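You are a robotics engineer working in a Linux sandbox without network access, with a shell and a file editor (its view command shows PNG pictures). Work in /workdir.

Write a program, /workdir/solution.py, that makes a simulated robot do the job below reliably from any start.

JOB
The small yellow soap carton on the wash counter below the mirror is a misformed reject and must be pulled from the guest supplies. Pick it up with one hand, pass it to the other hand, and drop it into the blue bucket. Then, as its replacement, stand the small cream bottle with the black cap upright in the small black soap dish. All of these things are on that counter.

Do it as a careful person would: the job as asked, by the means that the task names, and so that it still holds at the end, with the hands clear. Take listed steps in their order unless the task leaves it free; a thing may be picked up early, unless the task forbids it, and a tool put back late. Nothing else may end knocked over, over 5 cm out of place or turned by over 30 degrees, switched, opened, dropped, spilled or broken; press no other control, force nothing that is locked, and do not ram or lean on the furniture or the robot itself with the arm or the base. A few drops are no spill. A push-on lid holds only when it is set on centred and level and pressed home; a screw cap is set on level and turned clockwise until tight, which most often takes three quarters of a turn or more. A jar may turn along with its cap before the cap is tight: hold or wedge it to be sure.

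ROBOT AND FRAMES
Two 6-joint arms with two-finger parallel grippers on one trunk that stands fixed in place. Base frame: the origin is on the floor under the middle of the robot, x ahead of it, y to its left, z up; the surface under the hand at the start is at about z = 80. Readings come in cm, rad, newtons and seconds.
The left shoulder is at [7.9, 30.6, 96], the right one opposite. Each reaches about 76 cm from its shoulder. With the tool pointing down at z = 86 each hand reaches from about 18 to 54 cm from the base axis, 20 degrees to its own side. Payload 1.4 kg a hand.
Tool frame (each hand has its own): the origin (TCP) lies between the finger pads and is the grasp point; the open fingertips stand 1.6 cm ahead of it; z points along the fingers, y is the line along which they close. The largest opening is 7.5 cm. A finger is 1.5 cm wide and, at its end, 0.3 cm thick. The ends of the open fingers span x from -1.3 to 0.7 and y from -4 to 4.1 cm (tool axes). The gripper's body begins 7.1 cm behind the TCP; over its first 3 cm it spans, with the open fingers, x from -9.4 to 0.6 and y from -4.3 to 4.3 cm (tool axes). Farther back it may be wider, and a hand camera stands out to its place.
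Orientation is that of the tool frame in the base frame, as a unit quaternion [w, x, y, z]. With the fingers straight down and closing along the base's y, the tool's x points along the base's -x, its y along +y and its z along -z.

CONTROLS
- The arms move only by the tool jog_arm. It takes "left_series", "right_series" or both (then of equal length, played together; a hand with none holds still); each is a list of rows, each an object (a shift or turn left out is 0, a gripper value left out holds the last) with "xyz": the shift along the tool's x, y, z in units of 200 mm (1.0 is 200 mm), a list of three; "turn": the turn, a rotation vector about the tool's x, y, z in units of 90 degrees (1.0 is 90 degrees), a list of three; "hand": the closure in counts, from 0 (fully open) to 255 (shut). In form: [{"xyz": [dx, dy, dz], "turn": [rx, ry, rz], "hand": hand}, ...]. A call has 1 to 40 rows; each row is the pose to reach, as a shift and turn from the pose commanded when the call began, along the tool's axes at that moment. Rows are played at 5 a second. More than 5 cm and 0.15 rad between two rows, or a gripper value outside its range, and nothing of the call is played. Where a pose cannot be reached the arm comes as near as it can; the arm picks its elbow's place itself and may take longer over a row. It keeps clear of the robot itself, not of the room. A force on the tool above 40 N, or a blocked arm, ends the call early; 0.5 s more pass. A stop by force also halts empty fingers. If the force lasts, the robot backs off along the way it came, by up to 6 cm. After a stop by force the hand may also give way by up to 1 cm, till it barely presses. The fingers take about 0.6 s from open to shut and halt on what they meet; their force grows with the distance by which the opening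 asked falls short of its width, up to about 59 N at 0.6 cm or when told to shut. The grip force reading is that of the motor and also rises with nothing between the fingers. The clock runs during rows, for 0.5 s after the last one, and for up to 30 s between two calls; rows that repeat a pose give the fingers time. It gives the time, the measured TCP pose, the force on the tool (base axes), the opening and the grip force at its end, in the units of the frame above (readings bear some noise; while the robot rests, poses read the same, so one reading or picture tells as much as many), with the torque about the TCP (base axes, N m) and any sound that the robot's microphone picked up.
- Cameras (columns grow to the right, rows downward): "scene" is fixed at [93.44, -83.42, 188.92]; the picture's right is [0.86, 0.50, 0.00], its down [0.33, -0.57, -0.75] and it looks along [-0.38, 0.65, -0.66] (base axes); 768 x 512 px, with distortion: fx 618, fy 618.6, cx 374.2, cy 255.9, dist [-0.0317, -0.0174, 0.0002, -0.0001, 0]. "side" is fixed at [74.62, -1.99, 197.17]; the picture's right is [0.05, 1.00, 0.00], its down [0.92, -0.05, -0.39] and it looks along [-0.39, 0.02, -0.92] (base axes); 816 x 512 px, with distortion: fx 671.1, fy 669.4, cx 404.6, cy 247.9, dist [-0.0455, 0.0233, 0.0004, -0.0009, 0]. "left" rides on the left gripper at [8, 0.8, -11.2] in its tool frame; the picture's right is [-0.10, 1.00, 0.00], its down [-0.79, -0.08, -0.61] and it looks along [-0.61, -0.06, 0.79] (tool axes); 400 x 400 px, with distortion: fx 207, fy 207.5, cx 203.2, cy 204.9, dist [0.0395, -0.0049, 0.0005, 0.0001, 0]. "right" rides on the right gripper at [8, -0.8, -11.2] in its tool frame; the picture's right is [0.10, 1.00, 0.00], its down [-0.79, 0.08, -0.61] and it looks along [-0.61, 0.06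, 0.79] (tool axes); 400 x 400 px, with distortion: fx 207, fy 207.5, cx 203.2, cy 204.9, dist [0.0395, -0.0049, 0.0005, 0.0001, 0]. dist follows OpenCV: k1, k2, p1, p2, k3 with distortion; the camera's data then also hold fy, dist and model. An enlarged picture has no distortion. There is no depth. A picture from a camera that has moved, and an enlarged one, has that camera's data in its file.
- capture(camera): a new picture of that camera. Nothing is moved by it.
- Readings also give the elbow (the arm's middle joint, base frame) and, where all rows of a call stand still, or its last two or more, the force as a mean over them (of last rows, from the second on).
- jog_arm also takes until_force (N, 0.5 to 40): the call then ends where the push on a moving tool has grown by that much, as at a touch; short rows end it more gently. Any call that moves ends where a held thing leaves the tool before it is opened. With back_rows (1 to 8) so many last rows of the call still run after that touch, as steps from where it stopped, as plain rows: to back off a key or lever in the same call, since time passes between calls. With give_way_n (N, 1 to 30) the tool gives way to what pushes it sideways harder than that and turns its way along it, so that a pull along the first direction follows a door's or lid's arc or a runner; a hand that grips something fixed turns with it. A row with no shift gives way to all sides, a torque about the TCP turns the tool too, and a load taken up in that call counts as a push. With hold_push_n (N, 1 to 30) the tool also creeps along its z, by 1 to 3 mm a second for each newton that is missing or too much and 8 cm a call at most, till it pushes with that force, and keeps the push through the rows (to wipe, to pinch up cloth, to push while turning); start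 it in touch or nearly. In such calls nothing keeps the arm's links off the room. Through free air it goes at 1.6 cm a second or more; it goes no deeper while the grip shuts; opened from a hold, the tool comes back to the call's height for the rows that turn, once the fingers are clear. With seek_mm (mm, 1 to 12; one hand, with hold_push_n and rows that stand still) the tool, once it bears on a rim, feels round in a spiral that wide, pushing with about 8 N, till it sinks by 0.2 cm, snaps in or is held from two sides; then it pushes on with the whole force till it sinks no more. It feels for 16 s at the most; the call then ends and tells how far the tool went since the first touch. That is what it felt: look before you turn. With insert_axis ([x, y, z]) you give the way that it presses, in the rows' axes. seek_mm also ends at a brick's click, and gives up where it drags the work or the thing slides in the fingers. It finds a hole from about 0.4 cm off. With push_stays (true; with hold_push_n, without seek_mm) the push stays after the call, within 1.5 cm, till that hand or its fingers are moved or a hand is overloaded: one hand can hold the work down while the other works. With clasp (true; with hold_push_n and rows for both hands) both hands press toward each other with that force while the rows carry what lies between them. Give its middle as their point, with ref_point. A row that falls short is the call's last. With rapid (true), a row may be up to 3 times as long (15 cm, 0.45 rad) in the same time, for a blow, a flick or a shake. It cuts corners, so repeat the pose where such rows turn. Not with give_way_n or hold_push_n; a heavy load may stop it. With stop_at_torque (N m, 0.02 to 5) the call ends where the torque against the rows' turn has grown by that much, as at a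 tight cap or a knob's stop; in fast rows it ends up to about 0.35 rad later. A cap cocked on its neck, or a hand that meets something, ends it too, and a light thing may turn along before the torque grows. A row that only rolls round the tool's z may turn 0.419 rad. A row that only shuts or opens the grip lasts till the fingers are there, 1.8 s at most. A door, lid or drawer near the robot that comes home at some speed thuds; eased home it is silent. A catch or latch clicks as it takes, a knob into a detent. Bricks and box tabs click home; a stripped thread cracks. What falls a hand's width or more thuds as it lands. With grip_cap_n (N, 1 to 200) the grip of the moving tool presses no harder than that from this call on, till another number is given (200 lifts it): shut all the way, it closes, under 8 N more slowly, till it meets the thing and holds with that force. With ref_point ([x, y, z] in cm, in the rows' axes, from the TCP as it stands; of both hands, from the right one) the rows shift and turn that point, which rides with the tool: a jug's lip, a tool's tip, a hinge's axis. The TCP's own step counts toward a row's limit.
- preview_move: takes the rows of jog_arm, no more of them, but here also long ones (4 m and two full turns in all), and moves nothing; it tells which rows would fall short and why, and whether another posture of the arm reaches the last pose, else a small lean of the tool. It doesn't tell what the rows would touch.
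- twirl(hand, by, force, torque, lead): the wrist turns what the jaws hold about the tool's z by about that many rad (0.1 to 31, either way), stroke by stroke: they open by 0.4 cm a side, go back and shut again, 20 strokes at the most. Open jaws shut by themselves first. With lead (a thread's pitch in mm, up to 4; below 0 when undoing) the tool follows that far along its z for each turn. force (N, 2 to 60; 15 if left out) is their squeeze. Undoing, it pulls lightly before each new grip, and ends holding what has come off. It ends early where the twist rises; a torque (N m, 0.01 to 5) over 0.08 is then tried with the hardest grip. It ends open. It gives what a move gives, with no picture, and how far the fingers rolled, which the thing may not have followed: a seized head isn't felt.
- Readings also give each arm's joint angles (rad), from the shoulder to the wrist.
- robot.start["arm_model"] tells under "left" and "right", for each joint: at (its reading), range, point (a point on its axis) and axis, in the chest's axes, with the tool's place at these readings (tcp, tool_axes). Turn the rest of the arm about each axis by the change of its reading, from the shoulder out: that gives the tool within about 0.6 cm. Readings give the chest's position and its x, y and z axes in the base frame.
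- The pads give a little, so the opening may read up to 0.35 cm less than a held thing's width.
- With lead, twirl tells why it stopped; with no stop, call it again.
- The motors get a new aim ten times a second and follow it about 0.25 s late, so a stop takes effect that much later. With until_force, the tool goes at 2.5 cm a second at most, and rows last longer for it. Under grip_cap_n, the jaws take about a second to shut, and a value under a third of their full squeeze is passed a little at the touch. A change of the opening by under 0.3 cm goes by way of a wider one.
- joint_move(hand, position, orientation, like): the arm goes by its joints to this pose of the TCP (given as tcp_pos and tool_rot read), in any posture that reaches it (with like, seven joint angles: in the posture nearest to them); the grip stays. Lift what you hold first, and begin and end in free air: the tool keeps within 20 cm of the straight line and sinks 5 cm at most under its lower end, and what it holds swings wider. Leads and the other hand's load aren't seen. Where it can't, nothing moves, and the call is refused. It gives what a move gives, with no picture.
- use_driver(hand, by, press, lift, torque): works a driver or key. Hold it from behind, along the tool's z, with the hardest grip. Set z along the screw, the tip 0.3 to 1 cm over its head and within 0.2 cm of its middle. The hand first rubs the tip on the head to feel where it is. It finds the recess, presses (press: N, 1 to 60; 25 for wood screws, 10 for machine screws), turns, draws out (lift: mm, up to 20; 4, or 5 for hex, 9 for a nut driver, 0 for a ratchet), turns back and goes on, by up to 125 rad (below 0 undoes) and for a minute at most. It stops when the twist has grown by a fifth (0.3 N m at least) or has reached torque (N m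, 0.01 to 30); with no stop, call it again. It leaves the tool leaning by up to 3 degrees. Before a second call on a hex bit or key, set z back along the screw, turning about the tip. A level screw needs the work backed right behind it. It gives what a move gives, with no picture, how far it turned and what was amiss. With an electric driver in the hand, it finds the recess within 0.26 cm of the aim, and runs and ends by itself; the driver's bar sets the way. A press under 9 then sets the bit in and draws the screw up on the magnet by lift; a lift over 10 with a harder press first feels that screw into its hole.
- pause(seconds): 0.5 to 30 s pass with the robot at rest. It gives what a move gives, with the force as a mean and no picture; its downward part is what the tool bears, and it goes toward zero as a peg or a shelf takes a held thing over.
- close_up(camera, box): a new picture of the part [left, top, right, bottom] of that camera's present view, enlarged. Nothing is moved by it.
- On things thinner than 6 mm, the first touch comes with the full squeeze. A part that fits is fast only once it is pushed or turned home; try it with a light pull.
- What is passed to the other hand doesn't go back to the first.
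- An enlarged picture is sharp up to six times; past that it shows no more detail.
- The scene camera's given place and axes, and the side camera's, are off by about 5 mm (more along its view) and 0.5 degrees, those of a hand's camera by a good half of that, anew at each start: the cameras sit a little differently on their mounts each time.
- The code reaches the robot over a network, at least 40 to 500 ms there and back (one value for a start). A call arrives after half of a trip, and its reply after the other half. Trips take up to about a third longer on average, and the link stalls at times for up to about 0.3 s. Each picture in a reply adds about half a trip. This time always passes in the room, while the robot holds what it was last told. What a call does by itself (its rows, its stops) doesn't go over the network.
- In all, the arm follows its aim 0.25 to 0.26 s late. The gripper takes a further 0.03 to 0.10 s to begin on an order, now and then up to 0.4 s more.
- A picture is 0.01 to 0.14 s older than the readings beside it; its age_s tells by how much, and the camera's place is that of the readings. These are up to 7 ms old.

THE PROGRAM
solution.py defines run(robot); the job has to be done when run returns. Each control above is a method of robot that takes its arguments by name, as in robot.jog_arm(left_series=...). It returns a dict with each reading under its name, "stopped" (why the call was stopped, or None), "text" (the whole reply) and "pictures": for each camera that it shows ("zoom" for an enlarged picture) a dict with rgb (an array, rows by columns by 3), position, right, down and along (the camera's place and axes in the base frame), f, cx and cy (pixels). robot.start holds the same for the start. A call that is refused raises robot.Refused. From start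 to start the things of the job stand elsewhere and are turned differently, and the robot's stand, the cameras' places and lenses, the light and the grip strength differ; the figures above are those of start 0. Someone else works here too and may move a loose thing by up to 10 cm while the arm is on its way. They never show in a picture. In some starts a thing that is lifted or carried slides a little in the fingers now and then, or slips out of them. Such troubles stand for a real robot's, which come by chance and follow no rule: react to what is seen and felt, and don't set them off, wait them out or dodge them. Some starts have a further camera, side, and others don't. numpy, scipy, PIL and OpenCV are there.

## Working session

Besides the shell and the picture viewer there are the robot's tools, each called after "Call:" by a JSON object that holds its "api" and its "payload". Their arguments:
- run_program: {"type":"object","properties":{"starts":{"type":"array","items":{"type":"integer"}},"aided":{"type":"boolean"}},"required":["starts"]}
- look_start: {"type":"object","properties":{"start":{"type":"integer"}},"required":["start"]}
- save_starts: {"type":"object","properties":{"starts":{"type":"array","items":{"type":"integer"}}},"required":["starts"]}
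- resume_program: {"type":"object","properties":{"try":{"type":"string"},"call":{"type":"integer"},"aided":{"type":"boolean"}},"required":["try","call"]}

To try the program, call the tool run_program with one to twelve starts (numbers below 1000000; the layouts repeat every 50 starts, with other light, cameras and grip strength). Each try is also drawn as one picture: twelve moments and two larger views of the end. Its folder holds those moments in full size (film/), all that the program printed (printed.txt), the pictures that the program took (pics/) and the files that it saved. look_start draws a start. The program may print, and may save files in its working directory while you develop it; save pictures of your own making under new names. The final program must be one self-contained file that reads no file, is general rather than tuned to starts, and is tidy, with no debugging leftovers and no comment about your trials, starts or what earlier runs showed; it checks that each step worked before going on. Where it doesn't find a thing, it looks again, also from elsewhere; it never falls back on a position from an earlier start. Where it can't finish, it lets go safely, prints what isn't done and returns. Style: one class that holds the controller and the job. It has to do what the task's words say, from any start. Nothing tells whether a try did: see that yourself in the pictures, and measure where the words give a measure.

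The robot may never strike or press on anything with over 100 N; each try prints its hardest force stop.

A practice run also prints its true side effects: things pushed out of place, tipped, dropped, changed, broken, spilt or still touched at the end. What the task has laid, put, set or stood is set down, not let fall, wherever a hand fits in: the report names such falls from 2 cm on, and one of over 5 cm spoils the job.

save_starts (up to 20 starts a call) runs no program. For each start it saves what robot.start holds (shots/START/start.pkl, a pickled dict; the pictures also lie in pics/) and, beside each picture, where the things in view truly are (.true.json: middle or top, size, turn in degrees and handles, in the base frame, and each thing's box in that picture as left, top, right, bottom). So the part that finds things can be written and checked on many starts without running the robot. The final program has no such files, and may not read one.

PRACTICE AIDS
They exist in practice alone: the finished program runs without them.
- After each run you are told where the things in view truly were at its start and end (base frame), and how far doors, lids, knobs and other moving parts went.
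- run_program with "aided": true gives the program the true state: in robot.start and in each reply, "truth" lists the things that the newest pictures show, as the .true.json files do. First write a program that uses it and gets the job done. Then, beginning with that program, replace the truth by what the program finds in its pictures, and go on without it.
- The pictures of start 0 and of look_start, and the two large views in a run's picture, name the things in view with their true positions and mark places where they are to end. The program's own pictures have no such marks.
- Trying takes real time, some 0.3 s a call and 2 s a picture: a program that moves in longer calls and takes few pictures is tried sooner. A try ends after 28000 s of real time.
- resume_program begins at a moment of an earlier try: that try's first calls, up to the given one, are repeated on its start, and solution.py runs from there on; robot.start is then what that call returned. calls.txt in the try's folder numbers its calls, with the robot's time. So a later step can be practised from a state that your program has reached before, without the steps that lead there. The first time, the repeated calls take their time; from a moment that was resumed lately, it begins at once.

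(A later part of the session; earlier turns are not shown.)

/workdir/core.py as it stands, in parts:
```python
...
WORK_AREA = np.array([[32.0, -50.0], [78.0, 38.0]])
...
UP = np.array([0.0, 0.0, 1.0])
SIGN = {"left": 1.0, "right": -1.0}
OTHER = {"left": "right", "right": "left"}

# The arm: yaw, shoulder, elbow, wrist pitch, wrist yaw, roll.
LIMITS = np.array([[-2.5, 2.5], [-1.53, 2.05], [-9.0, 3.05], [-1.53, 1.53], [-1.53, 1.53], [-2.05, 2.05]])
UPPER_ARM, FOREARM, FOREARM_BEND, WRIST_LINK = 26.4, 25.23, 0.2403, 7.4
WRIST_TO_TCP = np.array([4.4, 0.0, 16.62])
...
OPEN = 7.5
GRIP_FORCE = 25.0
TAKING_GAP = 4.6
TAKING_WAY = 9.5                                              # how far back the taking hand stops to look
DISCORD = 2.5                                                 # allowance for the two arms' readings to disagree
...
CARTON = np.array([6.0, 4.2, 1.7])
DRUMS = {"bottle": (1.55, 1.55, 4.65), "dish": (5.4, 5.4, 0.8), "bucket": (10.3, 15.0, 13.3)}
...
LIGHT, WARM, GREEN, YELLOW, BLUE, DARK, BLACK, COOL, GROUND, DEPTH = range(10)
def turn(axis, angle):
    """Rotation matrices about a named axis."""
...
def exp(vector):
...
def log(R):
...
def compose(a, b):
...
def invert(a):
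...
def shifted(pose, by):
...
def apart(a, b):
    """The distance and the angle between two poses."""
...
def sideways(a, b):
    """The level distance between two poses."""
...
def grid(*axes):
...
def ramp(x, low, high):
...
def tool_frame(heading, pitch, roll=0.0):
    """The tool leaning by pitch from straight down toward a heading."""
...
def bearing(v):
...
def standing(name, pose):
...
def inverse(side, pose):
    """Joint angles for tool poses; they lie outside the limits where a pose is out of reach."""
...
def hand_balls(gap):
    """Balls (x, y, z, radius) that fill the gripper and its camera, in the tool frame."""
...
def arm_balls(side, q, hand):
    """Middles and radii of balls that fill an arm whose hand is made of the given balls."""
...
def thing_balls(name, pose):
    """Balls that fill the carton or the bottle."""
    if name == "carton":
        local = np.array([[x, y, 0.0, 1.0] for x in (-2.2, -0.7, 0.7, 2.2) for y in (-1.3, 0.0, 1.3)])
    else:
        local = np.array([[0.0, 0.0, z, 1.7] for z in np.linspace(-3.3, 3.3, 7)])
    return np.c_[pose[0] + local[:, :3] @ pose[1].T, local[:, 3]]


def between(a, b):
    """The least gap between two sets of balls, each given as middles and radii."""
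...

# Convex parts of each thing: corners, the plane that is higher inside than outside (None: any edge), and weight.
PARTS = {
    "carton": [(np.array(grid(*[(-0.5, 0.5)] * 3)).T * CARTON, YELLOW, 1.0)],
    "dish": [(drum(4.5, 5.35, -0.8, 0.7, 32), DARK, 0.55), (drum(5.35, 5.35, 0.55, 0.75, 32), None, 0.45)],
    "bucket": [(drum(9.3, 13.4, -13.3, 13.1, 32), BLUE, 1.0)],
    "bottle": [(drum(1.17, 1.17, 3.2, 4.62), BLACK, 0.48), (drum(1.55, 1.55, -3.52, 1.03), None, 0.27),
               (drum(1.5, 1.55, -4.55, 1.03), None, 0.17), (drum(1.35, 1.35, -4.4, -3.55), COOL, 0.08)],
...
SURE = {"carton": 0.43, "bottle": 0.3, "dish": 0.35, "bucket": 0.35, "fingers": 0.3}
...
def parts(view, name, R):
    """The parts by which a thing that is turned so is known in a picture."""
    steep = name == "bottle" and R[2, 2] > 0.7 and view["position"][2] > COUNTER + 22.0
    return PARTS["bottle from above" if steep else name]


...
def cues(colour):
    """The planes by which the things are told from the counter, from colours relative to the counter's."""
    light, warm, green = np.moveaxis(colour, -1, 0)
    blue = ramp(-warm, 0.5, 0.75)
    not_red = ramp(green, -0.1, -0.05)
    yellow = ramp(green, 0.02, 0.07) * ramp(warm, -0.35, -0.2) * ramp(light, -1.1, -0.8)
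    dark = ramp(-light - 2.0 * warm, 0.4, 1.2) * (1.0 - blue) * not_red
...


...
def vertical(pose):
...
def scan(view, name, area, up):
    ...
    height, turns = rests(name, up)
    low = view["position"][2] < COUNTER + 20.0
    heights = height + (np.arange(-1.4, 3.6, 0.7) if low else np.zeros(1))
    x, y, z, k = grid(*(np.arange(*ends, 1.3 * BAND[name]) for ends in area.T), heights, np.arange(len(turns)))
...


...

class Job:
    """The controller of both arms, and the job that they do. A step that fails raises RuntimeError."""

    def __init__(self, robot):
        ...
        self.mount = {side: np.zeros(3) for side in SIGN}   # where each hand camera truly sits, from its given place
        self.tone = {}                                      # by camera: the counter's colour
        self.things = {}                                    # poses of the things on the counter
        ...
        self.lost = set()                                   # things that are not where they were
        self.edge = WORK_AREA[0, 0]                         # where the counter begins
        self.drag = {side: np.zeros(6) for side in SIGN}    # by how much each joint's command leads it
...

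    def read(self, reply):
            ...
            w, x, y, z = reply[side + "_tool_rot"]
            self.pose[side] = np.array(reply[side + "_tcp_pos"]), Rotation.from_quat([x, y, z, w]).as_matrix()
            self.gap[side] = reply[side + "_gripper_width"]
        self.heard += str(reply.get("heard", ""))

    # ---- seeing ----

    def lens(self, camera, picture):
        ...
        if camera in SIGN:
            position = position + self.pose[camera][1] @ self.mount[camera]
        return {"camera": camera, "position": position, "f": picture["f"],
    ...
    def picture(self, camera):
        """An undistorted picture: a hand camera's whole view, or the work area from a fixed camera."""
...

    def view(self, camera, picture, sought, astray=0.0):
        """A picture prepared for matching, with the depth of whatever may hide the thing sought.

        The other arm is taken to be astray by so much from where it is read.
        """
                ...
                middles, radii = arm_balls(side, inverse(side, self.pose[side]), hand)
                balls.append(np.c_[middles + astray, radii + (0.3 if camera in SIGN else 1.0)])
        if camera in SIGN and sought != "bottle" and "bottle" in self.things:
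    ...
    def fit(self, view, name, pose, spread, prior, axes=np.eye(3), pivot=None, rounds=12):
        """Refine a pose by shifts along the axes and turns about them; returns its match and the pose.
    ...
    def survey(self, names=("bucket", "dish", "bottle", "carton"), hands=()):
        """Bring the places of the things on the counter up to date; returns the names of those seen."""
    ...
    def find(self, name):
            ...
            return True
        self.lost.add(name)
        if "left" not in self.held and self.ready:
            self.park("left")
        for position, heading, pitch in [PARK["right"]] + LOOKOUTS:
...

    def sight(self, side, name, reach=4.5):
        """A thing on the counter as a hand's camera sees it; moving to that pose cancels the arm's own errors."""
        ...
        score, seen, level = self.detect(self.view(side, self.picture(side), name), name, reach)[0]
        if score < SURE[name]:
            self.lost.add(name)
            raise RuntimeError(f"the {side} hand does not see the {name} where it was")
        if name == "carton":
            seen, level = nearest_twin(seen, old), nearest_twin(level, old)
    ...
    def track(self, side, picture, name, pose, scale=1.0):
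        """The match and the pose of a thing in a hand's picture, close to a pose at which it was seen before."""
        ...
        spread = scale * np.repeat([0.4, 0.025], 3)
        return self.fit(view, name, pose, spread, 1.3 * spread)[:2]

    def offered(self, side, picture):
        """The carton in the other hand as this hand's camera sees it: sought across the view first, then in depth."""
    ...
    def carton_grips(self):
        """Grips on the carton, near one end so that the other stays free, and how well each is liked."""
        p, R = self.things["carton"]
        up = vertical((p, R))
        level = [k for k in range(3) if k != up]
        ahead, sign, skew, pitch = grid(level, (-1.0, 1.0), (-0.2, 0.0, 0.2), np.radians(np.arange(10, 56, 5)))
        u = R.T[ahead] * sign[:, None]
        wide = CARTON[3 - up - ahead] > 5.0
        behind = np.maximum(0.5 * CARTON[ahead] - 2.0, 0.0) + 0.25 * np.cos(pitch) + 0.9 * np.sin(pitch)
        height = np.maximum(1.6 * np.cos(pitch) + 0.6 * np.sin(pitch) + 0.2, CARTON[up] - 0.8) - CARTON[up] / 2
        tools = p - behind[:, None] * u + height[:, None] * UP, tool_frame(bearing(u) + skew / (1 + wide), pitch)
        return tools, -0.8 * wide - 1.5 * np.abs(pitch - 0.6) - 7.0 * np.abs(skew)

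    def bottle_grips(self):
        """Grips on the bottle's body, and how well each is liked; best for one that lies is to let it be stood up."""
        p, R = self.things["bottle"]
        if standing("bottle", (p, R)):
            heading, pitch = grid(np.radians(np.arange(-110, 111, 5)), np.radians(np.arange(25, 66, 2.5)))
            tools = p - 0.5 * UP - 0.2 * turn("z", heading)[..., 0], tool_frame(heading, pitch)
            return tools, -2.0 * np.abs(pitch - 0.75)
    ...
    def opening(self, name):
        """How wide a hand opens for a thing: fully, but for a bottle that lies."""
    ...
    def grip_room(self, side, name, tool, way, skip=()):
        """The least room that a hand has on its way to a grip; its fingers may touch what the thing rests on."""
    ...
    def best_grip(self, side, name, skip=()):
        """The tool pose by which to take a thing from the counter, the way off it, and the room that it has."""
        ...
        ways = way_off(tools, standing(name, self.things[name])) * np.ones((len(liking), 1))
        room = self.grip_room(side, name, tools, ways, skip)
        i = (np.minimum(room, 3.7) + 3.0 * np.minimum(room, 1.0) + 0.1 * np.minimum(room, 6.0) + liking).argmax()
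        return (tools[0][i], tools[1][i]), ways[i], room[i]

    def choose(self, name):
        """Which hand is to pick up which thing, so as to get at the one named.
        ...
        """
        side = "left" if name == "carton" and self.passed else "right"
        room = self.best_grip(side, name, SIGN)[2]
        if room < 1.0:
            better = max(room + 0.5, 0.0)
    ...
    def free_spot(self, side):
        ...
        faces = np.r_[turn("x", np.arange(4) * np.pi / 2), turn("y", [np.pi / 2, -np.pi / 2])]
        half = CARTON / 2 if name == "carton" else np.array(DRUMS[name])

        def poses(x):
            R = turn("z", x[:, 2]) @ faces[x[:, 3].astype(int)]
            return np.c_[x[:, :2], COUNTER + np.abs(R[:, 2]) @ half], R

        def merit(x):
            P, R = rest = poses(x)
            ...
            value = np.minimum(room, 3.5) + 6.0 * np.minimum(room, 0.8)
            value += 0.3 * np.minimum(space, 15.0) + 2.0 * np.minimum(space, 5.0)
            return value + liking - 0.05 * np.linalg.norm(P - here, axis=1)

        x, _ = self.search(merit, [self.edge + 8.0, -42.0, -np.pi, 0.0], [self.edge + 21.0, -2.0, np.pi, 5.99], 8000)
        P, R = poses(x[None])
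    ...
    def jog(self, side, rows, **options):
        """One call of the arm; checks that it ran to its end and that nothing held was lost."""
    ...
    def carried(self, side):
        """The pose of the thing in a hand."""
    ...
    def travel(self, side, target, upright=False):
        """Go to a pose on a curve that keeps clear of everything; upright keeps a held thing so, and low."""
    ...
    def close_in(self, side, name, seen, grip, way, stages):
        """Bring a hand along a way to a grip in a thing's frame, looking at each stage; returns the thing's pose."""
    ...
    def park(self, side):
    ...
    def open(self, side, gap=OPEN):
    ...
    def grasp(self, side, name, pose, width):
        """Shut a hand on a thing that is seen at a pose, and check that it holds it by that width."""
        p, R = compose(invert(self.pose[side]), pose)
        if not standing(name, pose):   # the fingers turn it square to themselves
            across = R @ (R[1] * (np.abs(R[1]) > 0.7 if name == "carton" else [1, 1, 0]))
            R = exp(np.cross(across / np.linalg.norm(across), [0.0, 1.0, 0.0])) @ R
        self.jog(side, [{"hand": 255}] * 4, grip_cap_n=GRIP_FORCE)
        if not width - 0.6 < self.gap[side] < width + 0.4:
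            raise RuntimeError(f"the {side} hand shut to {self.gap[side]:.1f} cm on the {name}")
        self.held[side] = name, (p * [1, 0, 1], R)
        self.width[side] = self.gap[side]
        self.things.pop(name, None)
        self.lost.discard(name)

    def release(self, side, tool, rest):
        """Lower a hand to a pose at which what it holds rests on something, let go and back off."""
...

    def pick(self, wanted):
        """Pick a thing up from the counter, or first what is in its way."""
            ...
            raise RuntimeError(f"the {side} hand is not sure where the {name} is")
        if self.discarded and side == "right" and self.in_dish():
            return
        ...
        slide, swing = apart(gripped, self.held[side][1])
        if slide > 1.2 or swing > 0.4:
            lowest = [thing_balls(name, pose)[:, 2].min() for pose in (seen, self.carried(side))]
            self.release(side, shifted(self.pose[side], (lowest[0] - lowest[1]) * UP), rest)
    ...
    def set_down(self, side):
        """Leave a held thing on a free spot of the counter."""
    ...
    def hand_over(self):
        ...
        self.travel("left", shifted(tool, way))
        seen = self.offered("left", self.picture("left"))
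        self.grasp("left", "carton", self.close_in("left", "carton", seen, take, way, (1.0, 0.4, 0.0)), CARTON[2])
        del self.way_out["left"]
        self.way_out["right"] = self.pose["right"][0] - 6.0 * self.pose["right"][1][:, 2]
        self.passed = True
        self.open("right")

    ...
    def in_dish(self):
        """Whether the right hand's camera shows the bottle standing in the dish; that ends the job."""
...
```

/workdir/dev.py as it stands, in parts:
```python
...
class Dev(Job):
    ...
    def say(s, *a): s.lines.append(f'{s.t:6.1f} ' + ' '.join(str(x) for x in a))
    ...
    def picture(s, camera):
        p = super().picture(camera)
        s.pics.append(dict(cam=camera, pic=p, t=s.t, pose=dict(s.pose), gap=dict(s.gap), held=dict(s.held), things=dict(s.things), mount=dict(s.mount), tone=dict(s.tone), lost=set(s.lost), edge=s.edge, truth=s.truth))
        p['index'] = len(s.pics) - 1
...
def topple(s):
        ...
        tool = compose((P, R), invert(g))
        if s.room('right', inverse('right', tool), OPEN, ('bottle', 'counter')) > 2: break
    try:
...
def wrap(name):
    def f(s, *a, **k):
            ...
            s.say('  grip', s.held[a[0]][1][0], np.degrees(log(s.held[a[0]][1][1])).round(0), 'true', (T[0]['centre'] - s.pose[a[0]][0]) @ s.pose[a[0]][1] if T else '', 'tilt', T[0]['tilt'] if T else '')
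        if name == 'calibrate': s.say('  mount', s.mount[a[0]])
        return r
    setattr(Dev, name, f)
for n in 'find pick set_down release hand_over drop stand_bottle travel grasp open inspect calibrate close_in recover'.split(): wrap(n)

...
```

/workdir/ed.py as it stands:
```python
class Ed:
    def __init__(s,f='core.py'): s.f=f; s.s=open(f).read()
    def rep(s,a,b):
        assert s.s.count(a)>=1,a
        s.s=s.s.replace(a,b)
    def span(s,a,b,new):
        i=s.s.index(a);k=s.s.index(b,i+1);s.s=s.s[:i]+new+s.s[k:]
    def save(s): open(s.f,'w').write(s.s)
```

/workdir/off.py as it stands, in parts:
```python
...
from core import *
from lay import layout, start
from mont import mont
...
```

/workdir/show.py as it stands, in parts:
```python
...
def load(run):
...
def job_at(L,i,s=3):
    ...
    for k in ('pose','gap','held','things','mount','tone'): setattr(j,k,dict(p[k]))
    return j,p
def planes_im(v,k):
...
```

View /workdir/v/m1.png

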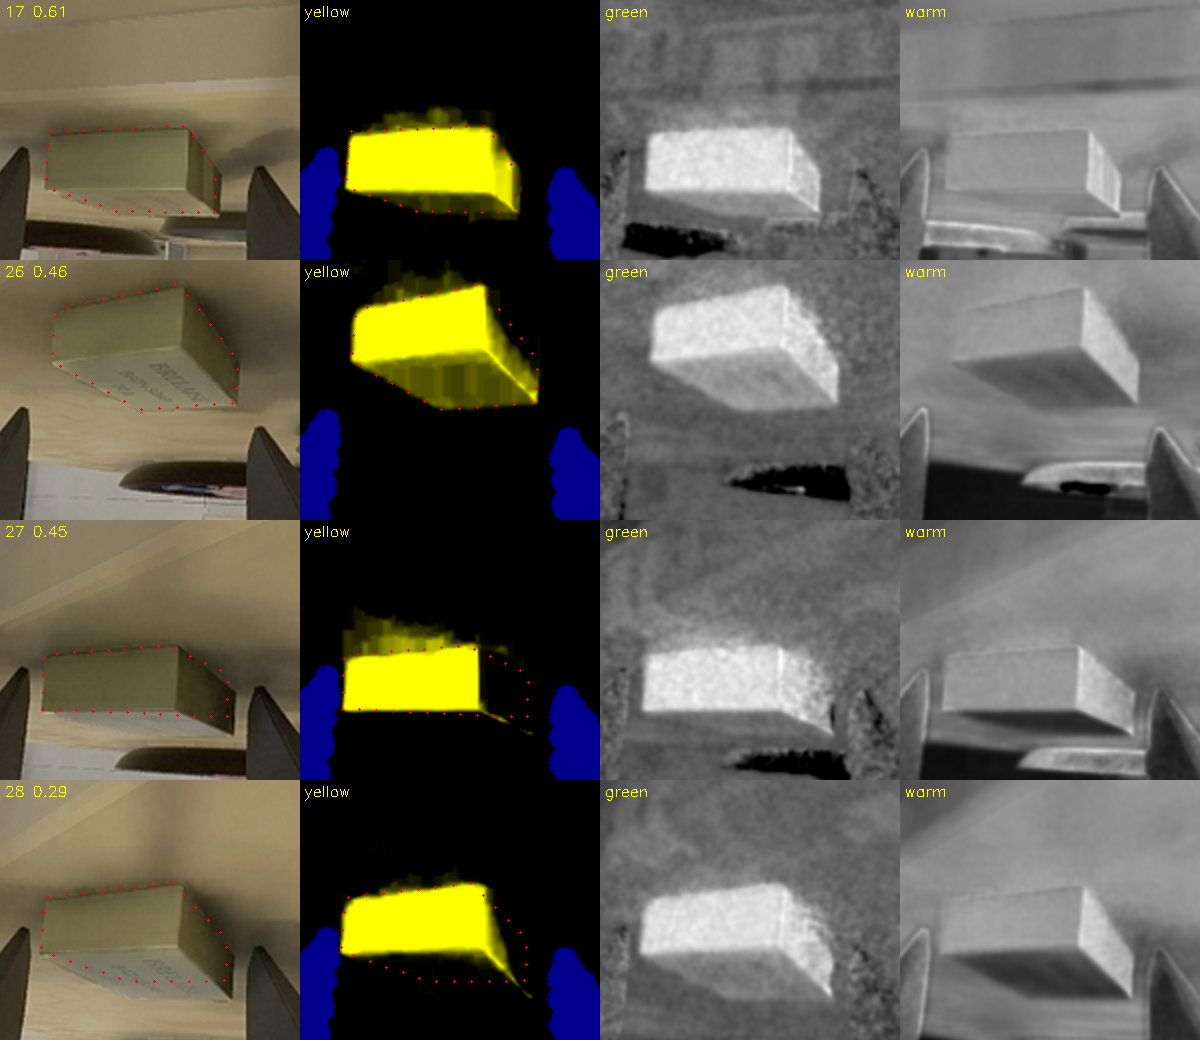

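```bash
cd /workdir && export OMP_NUM_THREADS=1 OPENBLAS_NUM_THREADS=1 MALLOC_TRIM_THRESHOLD_=1000000000 MALLOC_MMAP_THRESHOLD_=1000000000; cat > t_y5.py <<'E'
"""replay carton close-in sequences under variants"""
from show import *
import os,core
from multiprocessing import Pool
C=PARTS['carton'][0][0];cues0=core.cues
def cues1(colour):
    P=cues0(colour);light,warm,green=P[:3]
    P[YELLOW]=ramp(green,0.02,0.07)*ramp(warm,-0.35,-0.2)*ramp(light+3*np.maximum(warm,0),-1.1,-0.8);return P
V={'base':(cues0,1),'gate':(cues1,1),'e.3':(cues1,.7),'e.5':(cues1,.5)}
def one(run):
    L=load('runs/'+run);P=L['pics'];out=[];seqs=[]
    for i,p in enumerate(P):
        F=[f for f in L['fits'] if f['index']==i and f['name']=='carton']
        if p['cam'] not in SIGN or not F or p['cam'] in p['held']: continue
        if F[-1]['how']=='detect' or len(F)>3: seqs.append([(i,max(F[-2:],key=lambda f:f['score']))])
        elif seqs and seqs[-1][-1][0]==i-1: seqs[-1].append((i,F[-1]))
    for seq in [q for q in seqs if len(q)>1]:
        if run=='022_start53' and P[seq[0][0]]['cam']=='left': continue
        res={}
        for k,(cu,w) in V.items():
            core.cues=cu;PARTS['carton']=[(C,YELLOW,w)]+[(C,None,1-w)]*(w<1)
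            seen=seq[0][1]['pose'];sc=[];jump=[]
            for i,f in seq[1:]:
                j,p=job_at(L,i);old=seen;s,seen=j.track(p['cam'],p['pic'],'carton',seen);sc.append(s);jump.append(apart(old,seen))
            res[k]=[min(sc),max(x[0] for x in jump),np.degrees(max(x[1] for x in jump)),jump[-1][0]]
        out.append((run,seq[0][0],p['cam'],res))
    return out
if __name__=='__main__':
    runs=sorted(r for r in os.listdir('runs') if any(r.startswith(a) for a in sys.argv[1].split(',')))
    with Pool(2) as pool: R=[x for o in pool.map(one,runs,1) for x in o]
    for cam in SIGN:
        for k in V:
            A=np.array([r[3][k] for r in R if r[2]==cam]);print(cam,k,len(A),'min score',np.sort(A[:,0])[:4],np.median(A[:,0]).round(2),'jump',np.percentile(A[:,1],[50,90,100]),'deg',np.percentile(A[:,2],[50,90,100]),'last',np.percentile(A[:,3],[50,90,100]))
E
time python t_y5.py 019,022,026,027
```

```text
left base 16 min score [0.55 0.66 0.68 0.77] 0.82 jump [0.52 0.91 1.04] deg [1.76 2.41 4.35] last [0.28 0.37 0.55]
left gate 16 min score [0.55 0.66 0.68 0.77] 0.82 jump [0.53 0.89 1.01] deg [1.87 3.05 4.35] last [0.27 0.37 0.55]
left e.3 16 min score [0.58 0.66 0.68 0.72] 0.77 jump [0.52 0.88 0.9 ] deg [1.76 3.14 4.16] last [0.29 0.36 0.38]
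left e.5 16 min score [0.6  0.67 0.69 0.69] 0.72 jump [0.52 0.83 0.85] deg [1.46 1.97 4.3 ] last [0.3  0.35 0.37]
right base 27 min score [0.29 0.41 0.41 0.5 ] 0.74 jump [0.36 0.56 0.75] deg [1.58 4.3  6.84] last [0.2  0.4  0.62]
right gate 27 min score [0.47 0.5  0.52 0.54] 0.73 jump [0.36 0.54 0.79] deg [1.46 4.28 7.  ] last [0.25 0.4  0.64]
right e.3 27 min score [0.48 0.5  0.52 0.58] 0.64 jump [0.36 0.53 0.6 ] deg [1.33 3.09 6.87] last [0.23 0.4  0.6 ]
right e.5 27 min score [0.46 0.53 0.53 0.54] 0.62 jump [0.35 0.53 0.61] deg [1.27 2.08 4.64] last [0.18 0.36 0.61]
real	0m44.239s
user	1m24.704s
sys	0m0.605s
```

```bash
cd /workdir && grep -n 'inverse(\|forward(\|arm_balls(\|shoulder(' core.py | cut -c1-170
```

```text
132:def shoulder(side):
136:def forward(side, q):
140:    root = shoulder(side) + 2.0 * yaw[..., 0]
147:def inverse(side, pose):
149:    w = pose[0] - pose[1] @ WRIST_TO_TCP - shoulder(side)
182:def arm_balls(side, q, hand):
184:    (p, R), (root, elbow, wrist, link) = forward(side, q)
483:                middles, radii = arm_balls(side, inverse(side, self.pose[side]), hand)
584:            if self.room("right", inverse("right", pose)) > 3.0:
678:        middles, radii = arm_balls(side, np.atleast_2d(q)[near], hand)
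685:            rival = arm_balls(other, inverse(other, self.pose[other]), self.hand(other, self.gap[other]))
737:        joints = [inverse(side, shifted(tool, k * way)) for k in (0.0, 0.5, 1.0)]
780:            above = slack(inverse(side, shifted(tool, 3.0 * UP)))
783:                again = slack(inverse("right", (P + 6.5 * UP, tool_frame(bearing(-R[..., 2]), 0.77))))
828:            joints = [inverse(side, pose) for side, pose in arms]
833:            limbs = [arm_balls(side, q[good], hand_balls(0.0)[-12:]) for (side, _), q in zip(arms[:2], joints)]
856:            value = np.minimum(self.room(side, inverse(side, tool), OPEN), 5.5)
898:            (P, R), _ = forward(side, Q)
909:        (P, R), _ = forward(side, np.r_[Q, Q[-1:]])
918:            Q = inverse(side, line(self.pose[side], target, t))
937:        start, end = inverse(side, (p, R)), inverse(side, target)
943:                return inverse(side, shifted(line((p, R), target, t), bulge[..., :3] * [12, 12, 0]))
991:            P = p + np.arange(8.0)[:, None] * turn("z", bearing(shoulder(side) - p))[:, 0]
992:            self.move(side, (P[np.minimum(slack(inverse(side, (P, R[None].repeat(8, 0)))), 0.5).argmax()], R))
1142:            joints = [inverse("right", (places, R)) for places in (stop, P + height, P, P + away)]
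```

```bash
cd /workdir && cat > e4.py <<'E'
from ed import Ed
import re
e=Ed('core.py')
# --- arms aligned to one common frame
e.rep('''def shoulder(side):
    return np.array([6.0, 30.0 * SIGN[side], 96.0])


def forward(side, q):''','''def forward(shoulder, q):''')
e.rep('root = shoulder(side) + 2.0','root = shoulder + 2.0')
e.rep('def inverse(side, pose):','def inverse(shoulder, pose):')
e.rep('WRIST_TO_TCP - shoulder(side)','WRIST_TO_TCP - shoulder')
e.rep('def arm_balls(side, q, hand):','def arm_balls(shoulder, q, hand):')
e.rep('(root, elbow, wrist, link) = forward(side, q)','(root, elbow, wrist, link) = forward(shoulder, q)')
e.rep('''SIGN = {"left": 1.0, "right": -1.0}
''','''HANDS = ("left", "right")
''')
e.s=e.s.replace('SIGN','HANDS')
e.rep('''# The arm: yaw, shoulder, elbow, wrist pitch, wrist yaw, roll.
''','''# The arm: yaw, shoulder, elbow, wrist pitch, wrist yaw, roll.
SHOULDER = {"left": np.array([6.0, 30.0, 96.0]), "right": np.array([6.0, -30.0, 96.0])}
''')
i=e.s.index('class Job');head,body=e.s[:i],e.s[i:]
body=re.sub(r'\binverse\(','self.joints(',body)
body=re.sub(r'\barm_balls\(','self.arm(',body)
body=body.replace('forward(side, ','forward(self.shoulder(side), ').replace('bearing(shoulder(side)','bearing(self.shoulder(side)')
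e.s=head+body
e.rep('''        self.tone = {}  ''','''        self.astray = {side: np.zeros(3) for side in HANDS}  # how far each arm's readings lie off the fixed cameras'
        self.tone = {}  ''')
e.rep('''            self.pose[side] = np.array(reply[side + "_tcp_pos"]), Rotation.from_quat([x, y, z, w]).as_matrix()
''','''            self.pose[side] = reply[side + "_tcp_pos"] - self.astray[side], Rotation.from_quat([x, y, z, w]).as_matrix()
''')
e.rep('''    # ---- seeing ----
''','''    def align(self, sides, offset):
        """Note that the arms' readings put things off by so much from where the fixed cameras put them."""
        for side in sides:
            self.astray[side] = self.astray[side] + offset
            self.pose[side] = shifted(self.pose[side], -offset)

    def shoulder(self, side):
        return SHOULDER[side] - self.astray[side]

    def joints(self, side, pose):
        return inverse(self.shoulder(side), pose)

    def arm(self, side, q, hand):
        return arm_balls(self.shoulder(side), q, hand)

    # ---- seeing ----
''')
e.rep('position = position + self.pose[camera][1] @ self.mount[camera]','position = position - self.astray[camera] + self.pose[camera][1] @ self.mount[camera]')
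e.rep('''    def view(self, camera, picture, sought, astray=0.0):''','''    def view(self, camera, picture, sought, discord=0.0):''')
e.rep('The other arm is taken to be astray by so much from where it is read.','The other arm is taken to lie off its readings by the discord.')
e.rep('middles + astray,','middles + discord,')
# --- scan heights, carton at close range
e.rep('np.arange(-1.4, 3.6, 0.7) if low','np.arange(-2.8, 3.6, 0.7) if low')
e.rep('''    "carton": [(np.array(grid(*[(-0.5, 0.5)] * 3)).T * CARTON, YELLOW, 1.0)],
''','''    "carton": [(CORNERS, YELLOW, 1.0)],
    "carton from near": [(CORNERS, YELLOW, 0.5), (CORNERS, None, 0.5)],
''')
e.rep('''# Convex parts of each thing:''','''CORNERS = np.array(grid(*[(-0.5, 0.5)] * 3)).T * CARTON

# Convex parts of each thing:''')
e.rep('''    steep = name == "bottle" and''','''    if name == "carton" and view.get("near"):   # seen at a slant, its glossy faces lose their colour
        return PARTS["carton from near"]
    steep = name == "bottle" and''')
e.rep('''        return self.fit(view, name, pose, spread, 1.3 * spread)[:2]
''','''        return self.fit(dict(view, near=True), name, pose, spread, 1.3 * spread)[:2]
''')
e.rep('ramp(warm, -0.35, -0.2) * ramp(light, -1.1, -0.8)','ramp(warm, -0.35, -0.2) * ramp(light + 3.0 * np.maximum(warm, 0.0), -1.1, -0.8)')
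e.rep('''    yellow = ramp(green, 0.02, 0.07) * ramp(warm, -0.35, -0.2) * ramp(light + 3.0 * np.maximum(warm, 0.0), -1.1, -0.8)
''','''    lit = ramp(light + 3.0 * np.maximum(warm, 0.0), -1.1, -0.8)
    yellow = ramp(green, 0.02, 0.07) * ramp(warm, -0.35, -0.2) * lit
''')
# --- a miss makes the next try look from another side
e.rep('''        if score < SURE[name]:
            self.lost.add(name)
            raise RuntimeError(f"the {side} hand does not see the {name} where it was")
''','''        if score < SURE[name]:
            self.miss(side, name)
''')
e.rep('''                    self.lost.add(name)
                    raise RuntimeError(f"the {side} hand does not see the {name} where it was")
''','''                    self.miss(side, name)
''')
e.rep('''    def sight(self, side, name, reach=4.5):''','''    def miss(self, side, name):
        """Give up a step because a hand does not see a thing; the next try will prefer another view."""
        self.lost.add(name)
        self.poor_views.append(self.pose[side][1])
        raise RuntimeError(f"the {side} hand does not see the {name} where it was")

    def sight(self, side, name, reach=5.5):''')
e.rep('''        self.edge = WORK_AREA[0, 0] ''','''        self.poor_views = []                                # orientations in which a hand has failed to see a thing
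        self.edge = WORK_AREA[0, 0] ''')
e.rep('''        room = self.grip_room(side, name, tools, ways, skip)
''','''        room = self.grip_room(side, name, tools, ways, skip)
        for R in self.poor_views:
            liking = liking - np.exp(-np.square(log(R.T @ tools[1]) / 0.2).sum(-1))
''')
# --- skewed carton grips
e.span('''        """Grips on the carton, near one end''','''    def bottle_grips''','''        """Grips on the carton, near one end so that the other stays free, and how well each is liked.

        Fingers that shut on it askew turn it square; across its length they have little room for that.
        """
        p, R = self.things["carton"]
        up = vertical((p, R))
        level, skews = [k for k in range(3) if k != up], (-0.7, -0.55, -0.4, -0.2, 0.0, 0.2, 0.4, 0.55, 0.7)
        ahead, sign, skew, pitch = grid(level, (-1.0, 1.0), skews, np.radians(np.arange(10, 56, 5)))
        u = R.T[ahead] * sign[:, None]
        wide = CARTON[3 - up - ahead] > 5.0
        heading = bearing(u) + np.where(wide, np.clip(0.5 * skew, -0.2, 0.2), skew)
        to_end = np.maximum(0.5 * CARTON[ahead] - 2.0, 0.0) * np.where(np.abs(skew) > ASKEW, 0.5, 1.0)
        behind = 0.25 * np.cos(pitch) + 0.9 * np.sin(pitch)
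        height = np.maximum(1.6 * np.cos(pitch) + 0.6 * np.sin(pitch) + 0.2, CARTON[up] - 0.8) - CARTON[up] / 2
        places = p - to_end[:, None] * u - behind[:, None] * turn("z", heading)[..., 0] + height[:, None] * UP
        return (places, tool_frame(heading, pitch)), -0.8 * wide - 1.5 * np.abs(pitch - 0.6) - 7.0 * np.abs(skew)

''')
e.rep('''TAKING_GAP = 4.6
''','''ASKEW = 0.3                                                   # a grip more askew than this only serves to fetch a thing
TAKING_GAP = 4.6
''')
e.rep('''        p, R = compose(invert(self.pose[side]), pose)
        if not standing(name, pose):   # the fingers turn it square to themselves
            across = R @ (R[1] * (np.abs(R[1]) > 0.7 if name == "carton" else [1, 1, 0]))
            R = exp(np.cross(across / np.linalg.norm(across), [0.0, 1.0, 0.0])) @ R
        self.jog(side, [{"hand": 255}] * 4, grip_cap_n=GRIP_FORCE)
        if not width - 0.6 < self.gap[side] < width + 0.4:
''','''        p, R = compose(invert(self.pose[side]), pose)
        skew = 0.0
        if not standing(name, pose):   # the fingers turn it square to themselves
            across = R @ (R[1] * (CARTON == width if name == "carton" else [1, 1, 0]))
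            squaring, _ = Rotation.align_vectors([0.0, 1.0, 0.0], across)
            R, skew = squaring.as_matrix() @ R, squaring.magnitude()
        self.jog(side, [{"hand": 255}] * 4, grip_cap_n=GRIP_FORCE)
        if not width - 0.6 < self.gap[side] < width + max(0.4, 3.5 * skew):
''')
e.rep('''        self.things.pop(name, None)
        self.lost.discard(name)
''','''        self.things.pop(name, None)
        self.lost.discard(name)
        return skew < ASKEW and self.gap[side] < width + 0.3
''')
e.rep('''"""Shut a hand on a thing that is seen at a pose, and check that it holds it by that width."""''','''"""Shut a hand on a thing seen at a pose and check that it holds it; returns whether squarely by that width."""''')
# --- the bottle must not be left where the carton's grip needs room
e.rep('''        side = "left" if name == "carton" and self.passed else "right"
        room = self.best_grip(side, name, HANDS)[2]
''','''        side = self.picker(name)
        room = self.best_grip(side, name, HANDS)[2]
''')
e.rep('''    def choose(self, name):''','''    def picker(self, name):
        """The hand that is meant to pick a thing up; once passed, the carton does not go back to the right."""
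        return "left" if name == "carton" and self.passed else "right"

    def choose(self, name):''')
e.rep('''        half = CARTON / 2 if name == "carton" else np.array(DRUMS[name])
''','''        half = CARTON / 2 if name == "carton" else np.array(DRUMS[name])
        needed = []   # the balls of the arm that has yet to pick up the carton
        if name == "bottle" and "carton" in self.things:
            picker = self.picker("carton")
            tool, way, _ = self.best_grip(picker, "carton", (*HANDS, "bottle"))
            needed = [self.arm(picker, self.joints(picker, shifted(tool, k * way)), hand_balls(OPEN)) for k in (0, 1)]
''')
e.rep('''            value += 0.3 * np.minimum(space, 15.0) + 2.0 * np.minimum(space, 5.0)
''','''            value += 0.3 * np.minimum(space, 15.0) + 2.0 * np.minimum(space, 5.0)
            for balls in needed:
                value += 0.5 * np.minimum(between((P[:, None], half[2:]), balls), 6.0)
''')
# --- picking
e.span('''    def pick(self, wanted):''','''        if self.discarded and side == "right" and self.in_dish():''','''    def stand_off(self, side, pose):
        """A pose drawn back along the fingers till it has room for the arm's readings to be off."""
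        steps = np.arange(0.0, 10.0, 1.5)
        P = pose[0] - steps[:, None] * pose[1][:, 2]
        room = self.room(side, self.joints(side, (P, pose[1][None].repeat(len(P), 0))))
        i = (np.minimum(room, 4.5) - 0.1 * steps).argmax()
        return (P[i], pose[1]), room[i]

    def hover(self, wanted):
        """Bring a hand before a thing, or before what is in its way; returns both, the thing's pose, grip and way."""
        for looks in range(5):
            side, name = self.choose(wanted)
            planned = self.things[name]
            self.park(OTHER[side])
            self.open(side, self.opening(name))
            tool, way, room = self.best_grip(side, name)
            place, room_there = (shifted(tool, way), room) if looks else self.stand_off(side, shifted(tool, way))
            if room_there < 0.0:
                self.lost.add(name)
                raise RuntimeError(f"the {side} hand cannot get at the {name}")
            self.travel(side, place)
            self.survey([other for other in self.things if other != name])
            seen = self.sight(side, name)
            offset = self.things[name][0] - planned[0]
            if sideways(self.things[name], planned) > 4.5:   # then it is the thing that has moved
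                offset = offset * UP
            self.align(HANDS if side == "right" else [side], offset)
            self.things[name] = shifted(self.things[name], -offset)
            grip = compose(invert(planned), tool)
            tool = compose(self.things[name], grip)
            shift, angle = apart(self.pose[side], shifted(tool, way))
            if shift < 2.5 and angle < 0.2 and self.grip_room(side, name, tool, way) > np.clip(room - 0.5, 0.0, 1.5):
                return side, name, shifted(seen, -offset), grip, way
        self.lost.add(name)
        raise RuntimeError(f"the {side} hand is not sure where the {name} is")

    def pick(self, wanted):
        """Pick a thing up from the counter, or first what is in its way."""
        side, name, seen, grip, way = self.hover(wanted)
''')
e.rep('''        if name == "carton":
            self.grasp(side, name, seen, CARTON[np.abs(grip[1][:, 1]).argmax()])
        else:
            self.grasp(side, name, (seen[0], rest[1]), 2 * DRUMS[name][0])
''','''        self.lost.add(name)   # until it is held: fingers that miss may push it
        if name == "carton":
            square = self.grasp(side, name, seen, CARTON[np.abs(grip[1][:, 1]).argmax()])
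        else:
            square = self.grasp(side, name, (seen[0], rest[1]), 2 * DRUMS[name][0])
''')
e.rep('''        if slide > 1.2 or swing > 0.4:
''','''        if name == "carton" and not square and swing < 0.4:
            self.set_down(side)
        elif slide > 1.2 or swing > 0.4:
''')
e.rep('''        seen = self.offered("left", self.picture("left"))
        self.grasp("left", "carton", self.close_in("left", "carton", seen, take, way, (1.0, 0.4, 0.0)), CARTON[2])
''','''        seen = self.offered("left", self.picture("left"))
        offset = seen[0] - self.carried("right")[0]
        self.align(["left"], offset)
        seen = self.close_in("left", "carton", shifted(seen, -offset), take, way, (1.0, 0.4, 0.0))
        self.grasp("left", "carton", seen, CARTON[2])
''')
e.save()
E
python e4.py && python -c "import core" && awk 'length>120 {print FNR": "length": "$0}' core.py; grep -n -A24 'def __init__' core.py
```

```text
422:    def __init__(self, robot):
423-        self.robot = robot
424-        self.rng = np.random.default_rng(0)
425-        self.cameras = robot.start["pictures"]
426-        self.fixed = [camera for camera in self.cameras if camera not in HANDS]
427-        self.pose, self.gap = {}, {}
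428-        self.mount = {side: np.zeros(3) for side in HANDS}   # where each hand camera truly sits, from its given place
429-        self.astray = {side: np.zeros(3) for side in HANDS}  # how far each arm's readings lie off the fixed cameras'
430-        self.tone = {}                                      # by camera: the counter's colour
431-        self.things = {}                                    # poses of the things on the counter
432-        self.held = {}                                      # by hand: a thing's name and its pose in the tool frame
433-        self.width = {}                                     # by hand: the opening at which it holds that thing
434-        self.lost = set()                                   # things that are not where they were
435-        self.poor_views = []                                # orientations in which a hand has failed to see a thing
436-        self.edge = WORK_AREA[0, 0]                         # where the counter begins
437-        self.drag = {side: np.zeros(6) for side in HANDS}    # by how much each joint's command leads it
438-        self.way_out = {}                                   # by hand: the place to back off to from close work
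439-        self.heard = ""
440-        self.ready = self.passed = self.discarded = self.placed = False
441-        self.read(robot.start)
442-
443-    def read(self, reply):
444-        for side in HANDS:
445-            w, x, y, z = reply[side + "_tool_rot"]
446-            self.pose[side] = reply[side + "_tcp_pos"] - self.astray[side], Rotation.from_quat([x, y, z, w]).as_matrix()
```

```bash
cd /workdir && export OMP_NUM_THREADS=1 OPENBLAS_NUM_THREADS=1 MALLOC_TRIM_THRESHOLD_=1000000000 MALLOC_MMAP_THRESHOLD_=1000000000; cat > e5.py <<'E'
from ed import Ed
import re
e=Ed('core.py')
e.rep('''            squaring, _ = Rotation.align_vectors([0.0, 1.0, 0.0], across)
            R, skew = squaring.as_matrix() @ R, squaring.magnitude()
''','''            axis = np.cross(across / np.linalg.norm(across), [0.0, 1.0, 0.0])
            skew = np.arcsin(min(np.linalg.norm(axis), 1.0))
            R = exp(axis / np.sinc(skew / np.pi)) @ R
''')
i=e.s.index('        self.mount = {');k=e.s.index('        self.heard = ""')
e.s=e.s[:i]+''.join((l.split('  # ')[0].rstrip().ljust(62)+'# '+l.split('  # ')[1]) for l in e.s[i:k].splitlines(True))+e.s[k:]
e.save()
e=Ed('dev.py');e.s=e.s.replace('SIGN','HANDS').replace("inverse('right', tool)","s.joints('right', tool)")
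e.rep("edge=s.edge, truth=s.truth","edge=s.edge, astray=dict(s.astray), truth=s.truth")
e.rep("        if name == 'calibrate':","        if name == 'align': s.say('  astray', s.astray)\n        if name == 'calibrate':")
e.rep("'find pick set_down","'align find pick set_down")
e.save()
e=Ed('off.py');e.rep('from lay import','SIGN=HANDS\nfrom lay import');e.save()
e=Ed('show.py');e.rep("    return j,p","    j.astray=dict(p.get('astray',j.astray))\n    return j,p");e.save()
E
python e5.py; awk 'length>120 {print FNR": "length": "$0}' core.py; python t_det.py 026_start28 15,20,25 bottle; python t_y4.py 019,022,026 | cut -c1-100
```

```text
15 right [(0.42, [1.3, 1.2, -1.7], 2), (0.35, [-10.0, -7.2, 2.4], 2), (0.27, [-6.0, -10.3, 2.5], 2)]
  -> 0.42 [ 1.3  1.2 -1.7] 2
20 right [(0.44, [1.2, 1.1, -1.7], 2), (0.37, [-10.1, -7.2, 2.3], 2), (0.27, [-9.6, -11.6, 3.8], 2)]
  -> 0.44 [ 1.2  1.1 -1.7] 2
25 right [(0.43, [1.3, 1.2, -1.7], 2), (0.36, [-10.1, -7.1, 2.4], 2), (0.28, [-9.6, -11.6, 3.8], 2)]
  -> 0.43 [ 1.3  1.2 -1.7] 2
019_start50 0.85/0.81/0.83 d-1.3 | 0.84/0.82/0.83 d-0.9 | 0.84/0.82/0.84 d-1.1
019_start52 0.83/0.68/0.77 d-0.2 | 0.83/0.67/0.77 d-0.2 | 0.83/0.66/0.77 d-0.2
019_start56 0.79/0.71/0.75 d+0.4 | 0.79/0.71/0.75 d+0.4 | 0.79/0.71/0.75 d+0.4
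019_start57 0.85/0.72/0.72 d-0.1 | 0.84/0.71/0.73 d+0.2 | 0.84/0.71/0.73 d+0.2
019_start61 0.79/0.68/0.68 d-0.8 | 0.79/0.68/0.68 d-0.8 | 0.80/0.68/0.68 d-0.9
019_start64 0.80/0.73/0.78 d-0.3 | 0.78/0.73/0.77 d-0.2 | 0.76/0.73/0.75 d-0.1
019_start65 0.77/0.74/0.80 d-0.8 | 0.72/0.72/0.81 d+0.1 | 0.71/0.71/0.81 d+0.0
019_start69 0.76/0.63/0.63 d-1.0 | 0.73/0.65/0.65 d-0.9 | 0.72/0.68/0.68 d-1.1
022_start100 0.78/0.78/0.79 d-0.0 | 0.78/0.78/0.79 d-0.0 | 0.78/0.78/0.79 d-0.0
022_start114 0.73/0.70/0.70 d+0.3 | 0.73/0.71/0.71 d+0.3 | 0.73/0.70/0.70 d+0.3
022_start53 0.81/0.75/0.81 d+1.2 | 0.81/0.76/0.81 d+1.2 | 0.83/0.76/0.82 d+0.9
022_start55 0.73/0.73/0.83 d+0.8 | 0.73/0.73/0.83 d+0.7 | 0.72/0.72/0.83 d+0.9
022_start62 0.73/0.59/0.60 d-0.1 | 0.73/0.60/0.60 d-0.1 | 0.73/0.61/0.62 d-0.1
022_start63 0.75/0.75/0.75 d+0.1 | 0.75/0.75/0.75 d+0.1 | 0.75/0.75/0.75 d+0.1
022_start64 0.75/0.74/0.75 d+0.0 | 0.75/0.74/0.76 d+0.0 | 0.75/0.73/0.74 d-0.0
022_start68 0.77/0.71/0.77 d-0.3 | 0.77/0.70/0.77 d-0.3 | 0.77/0.71/0.77 d-0.3
026_start28 0.75/0.75/0.78 d-0.2 | 0.75/0.75/0.78 d-0.2 | 0.75/0.75/0.79 d-0.2
```

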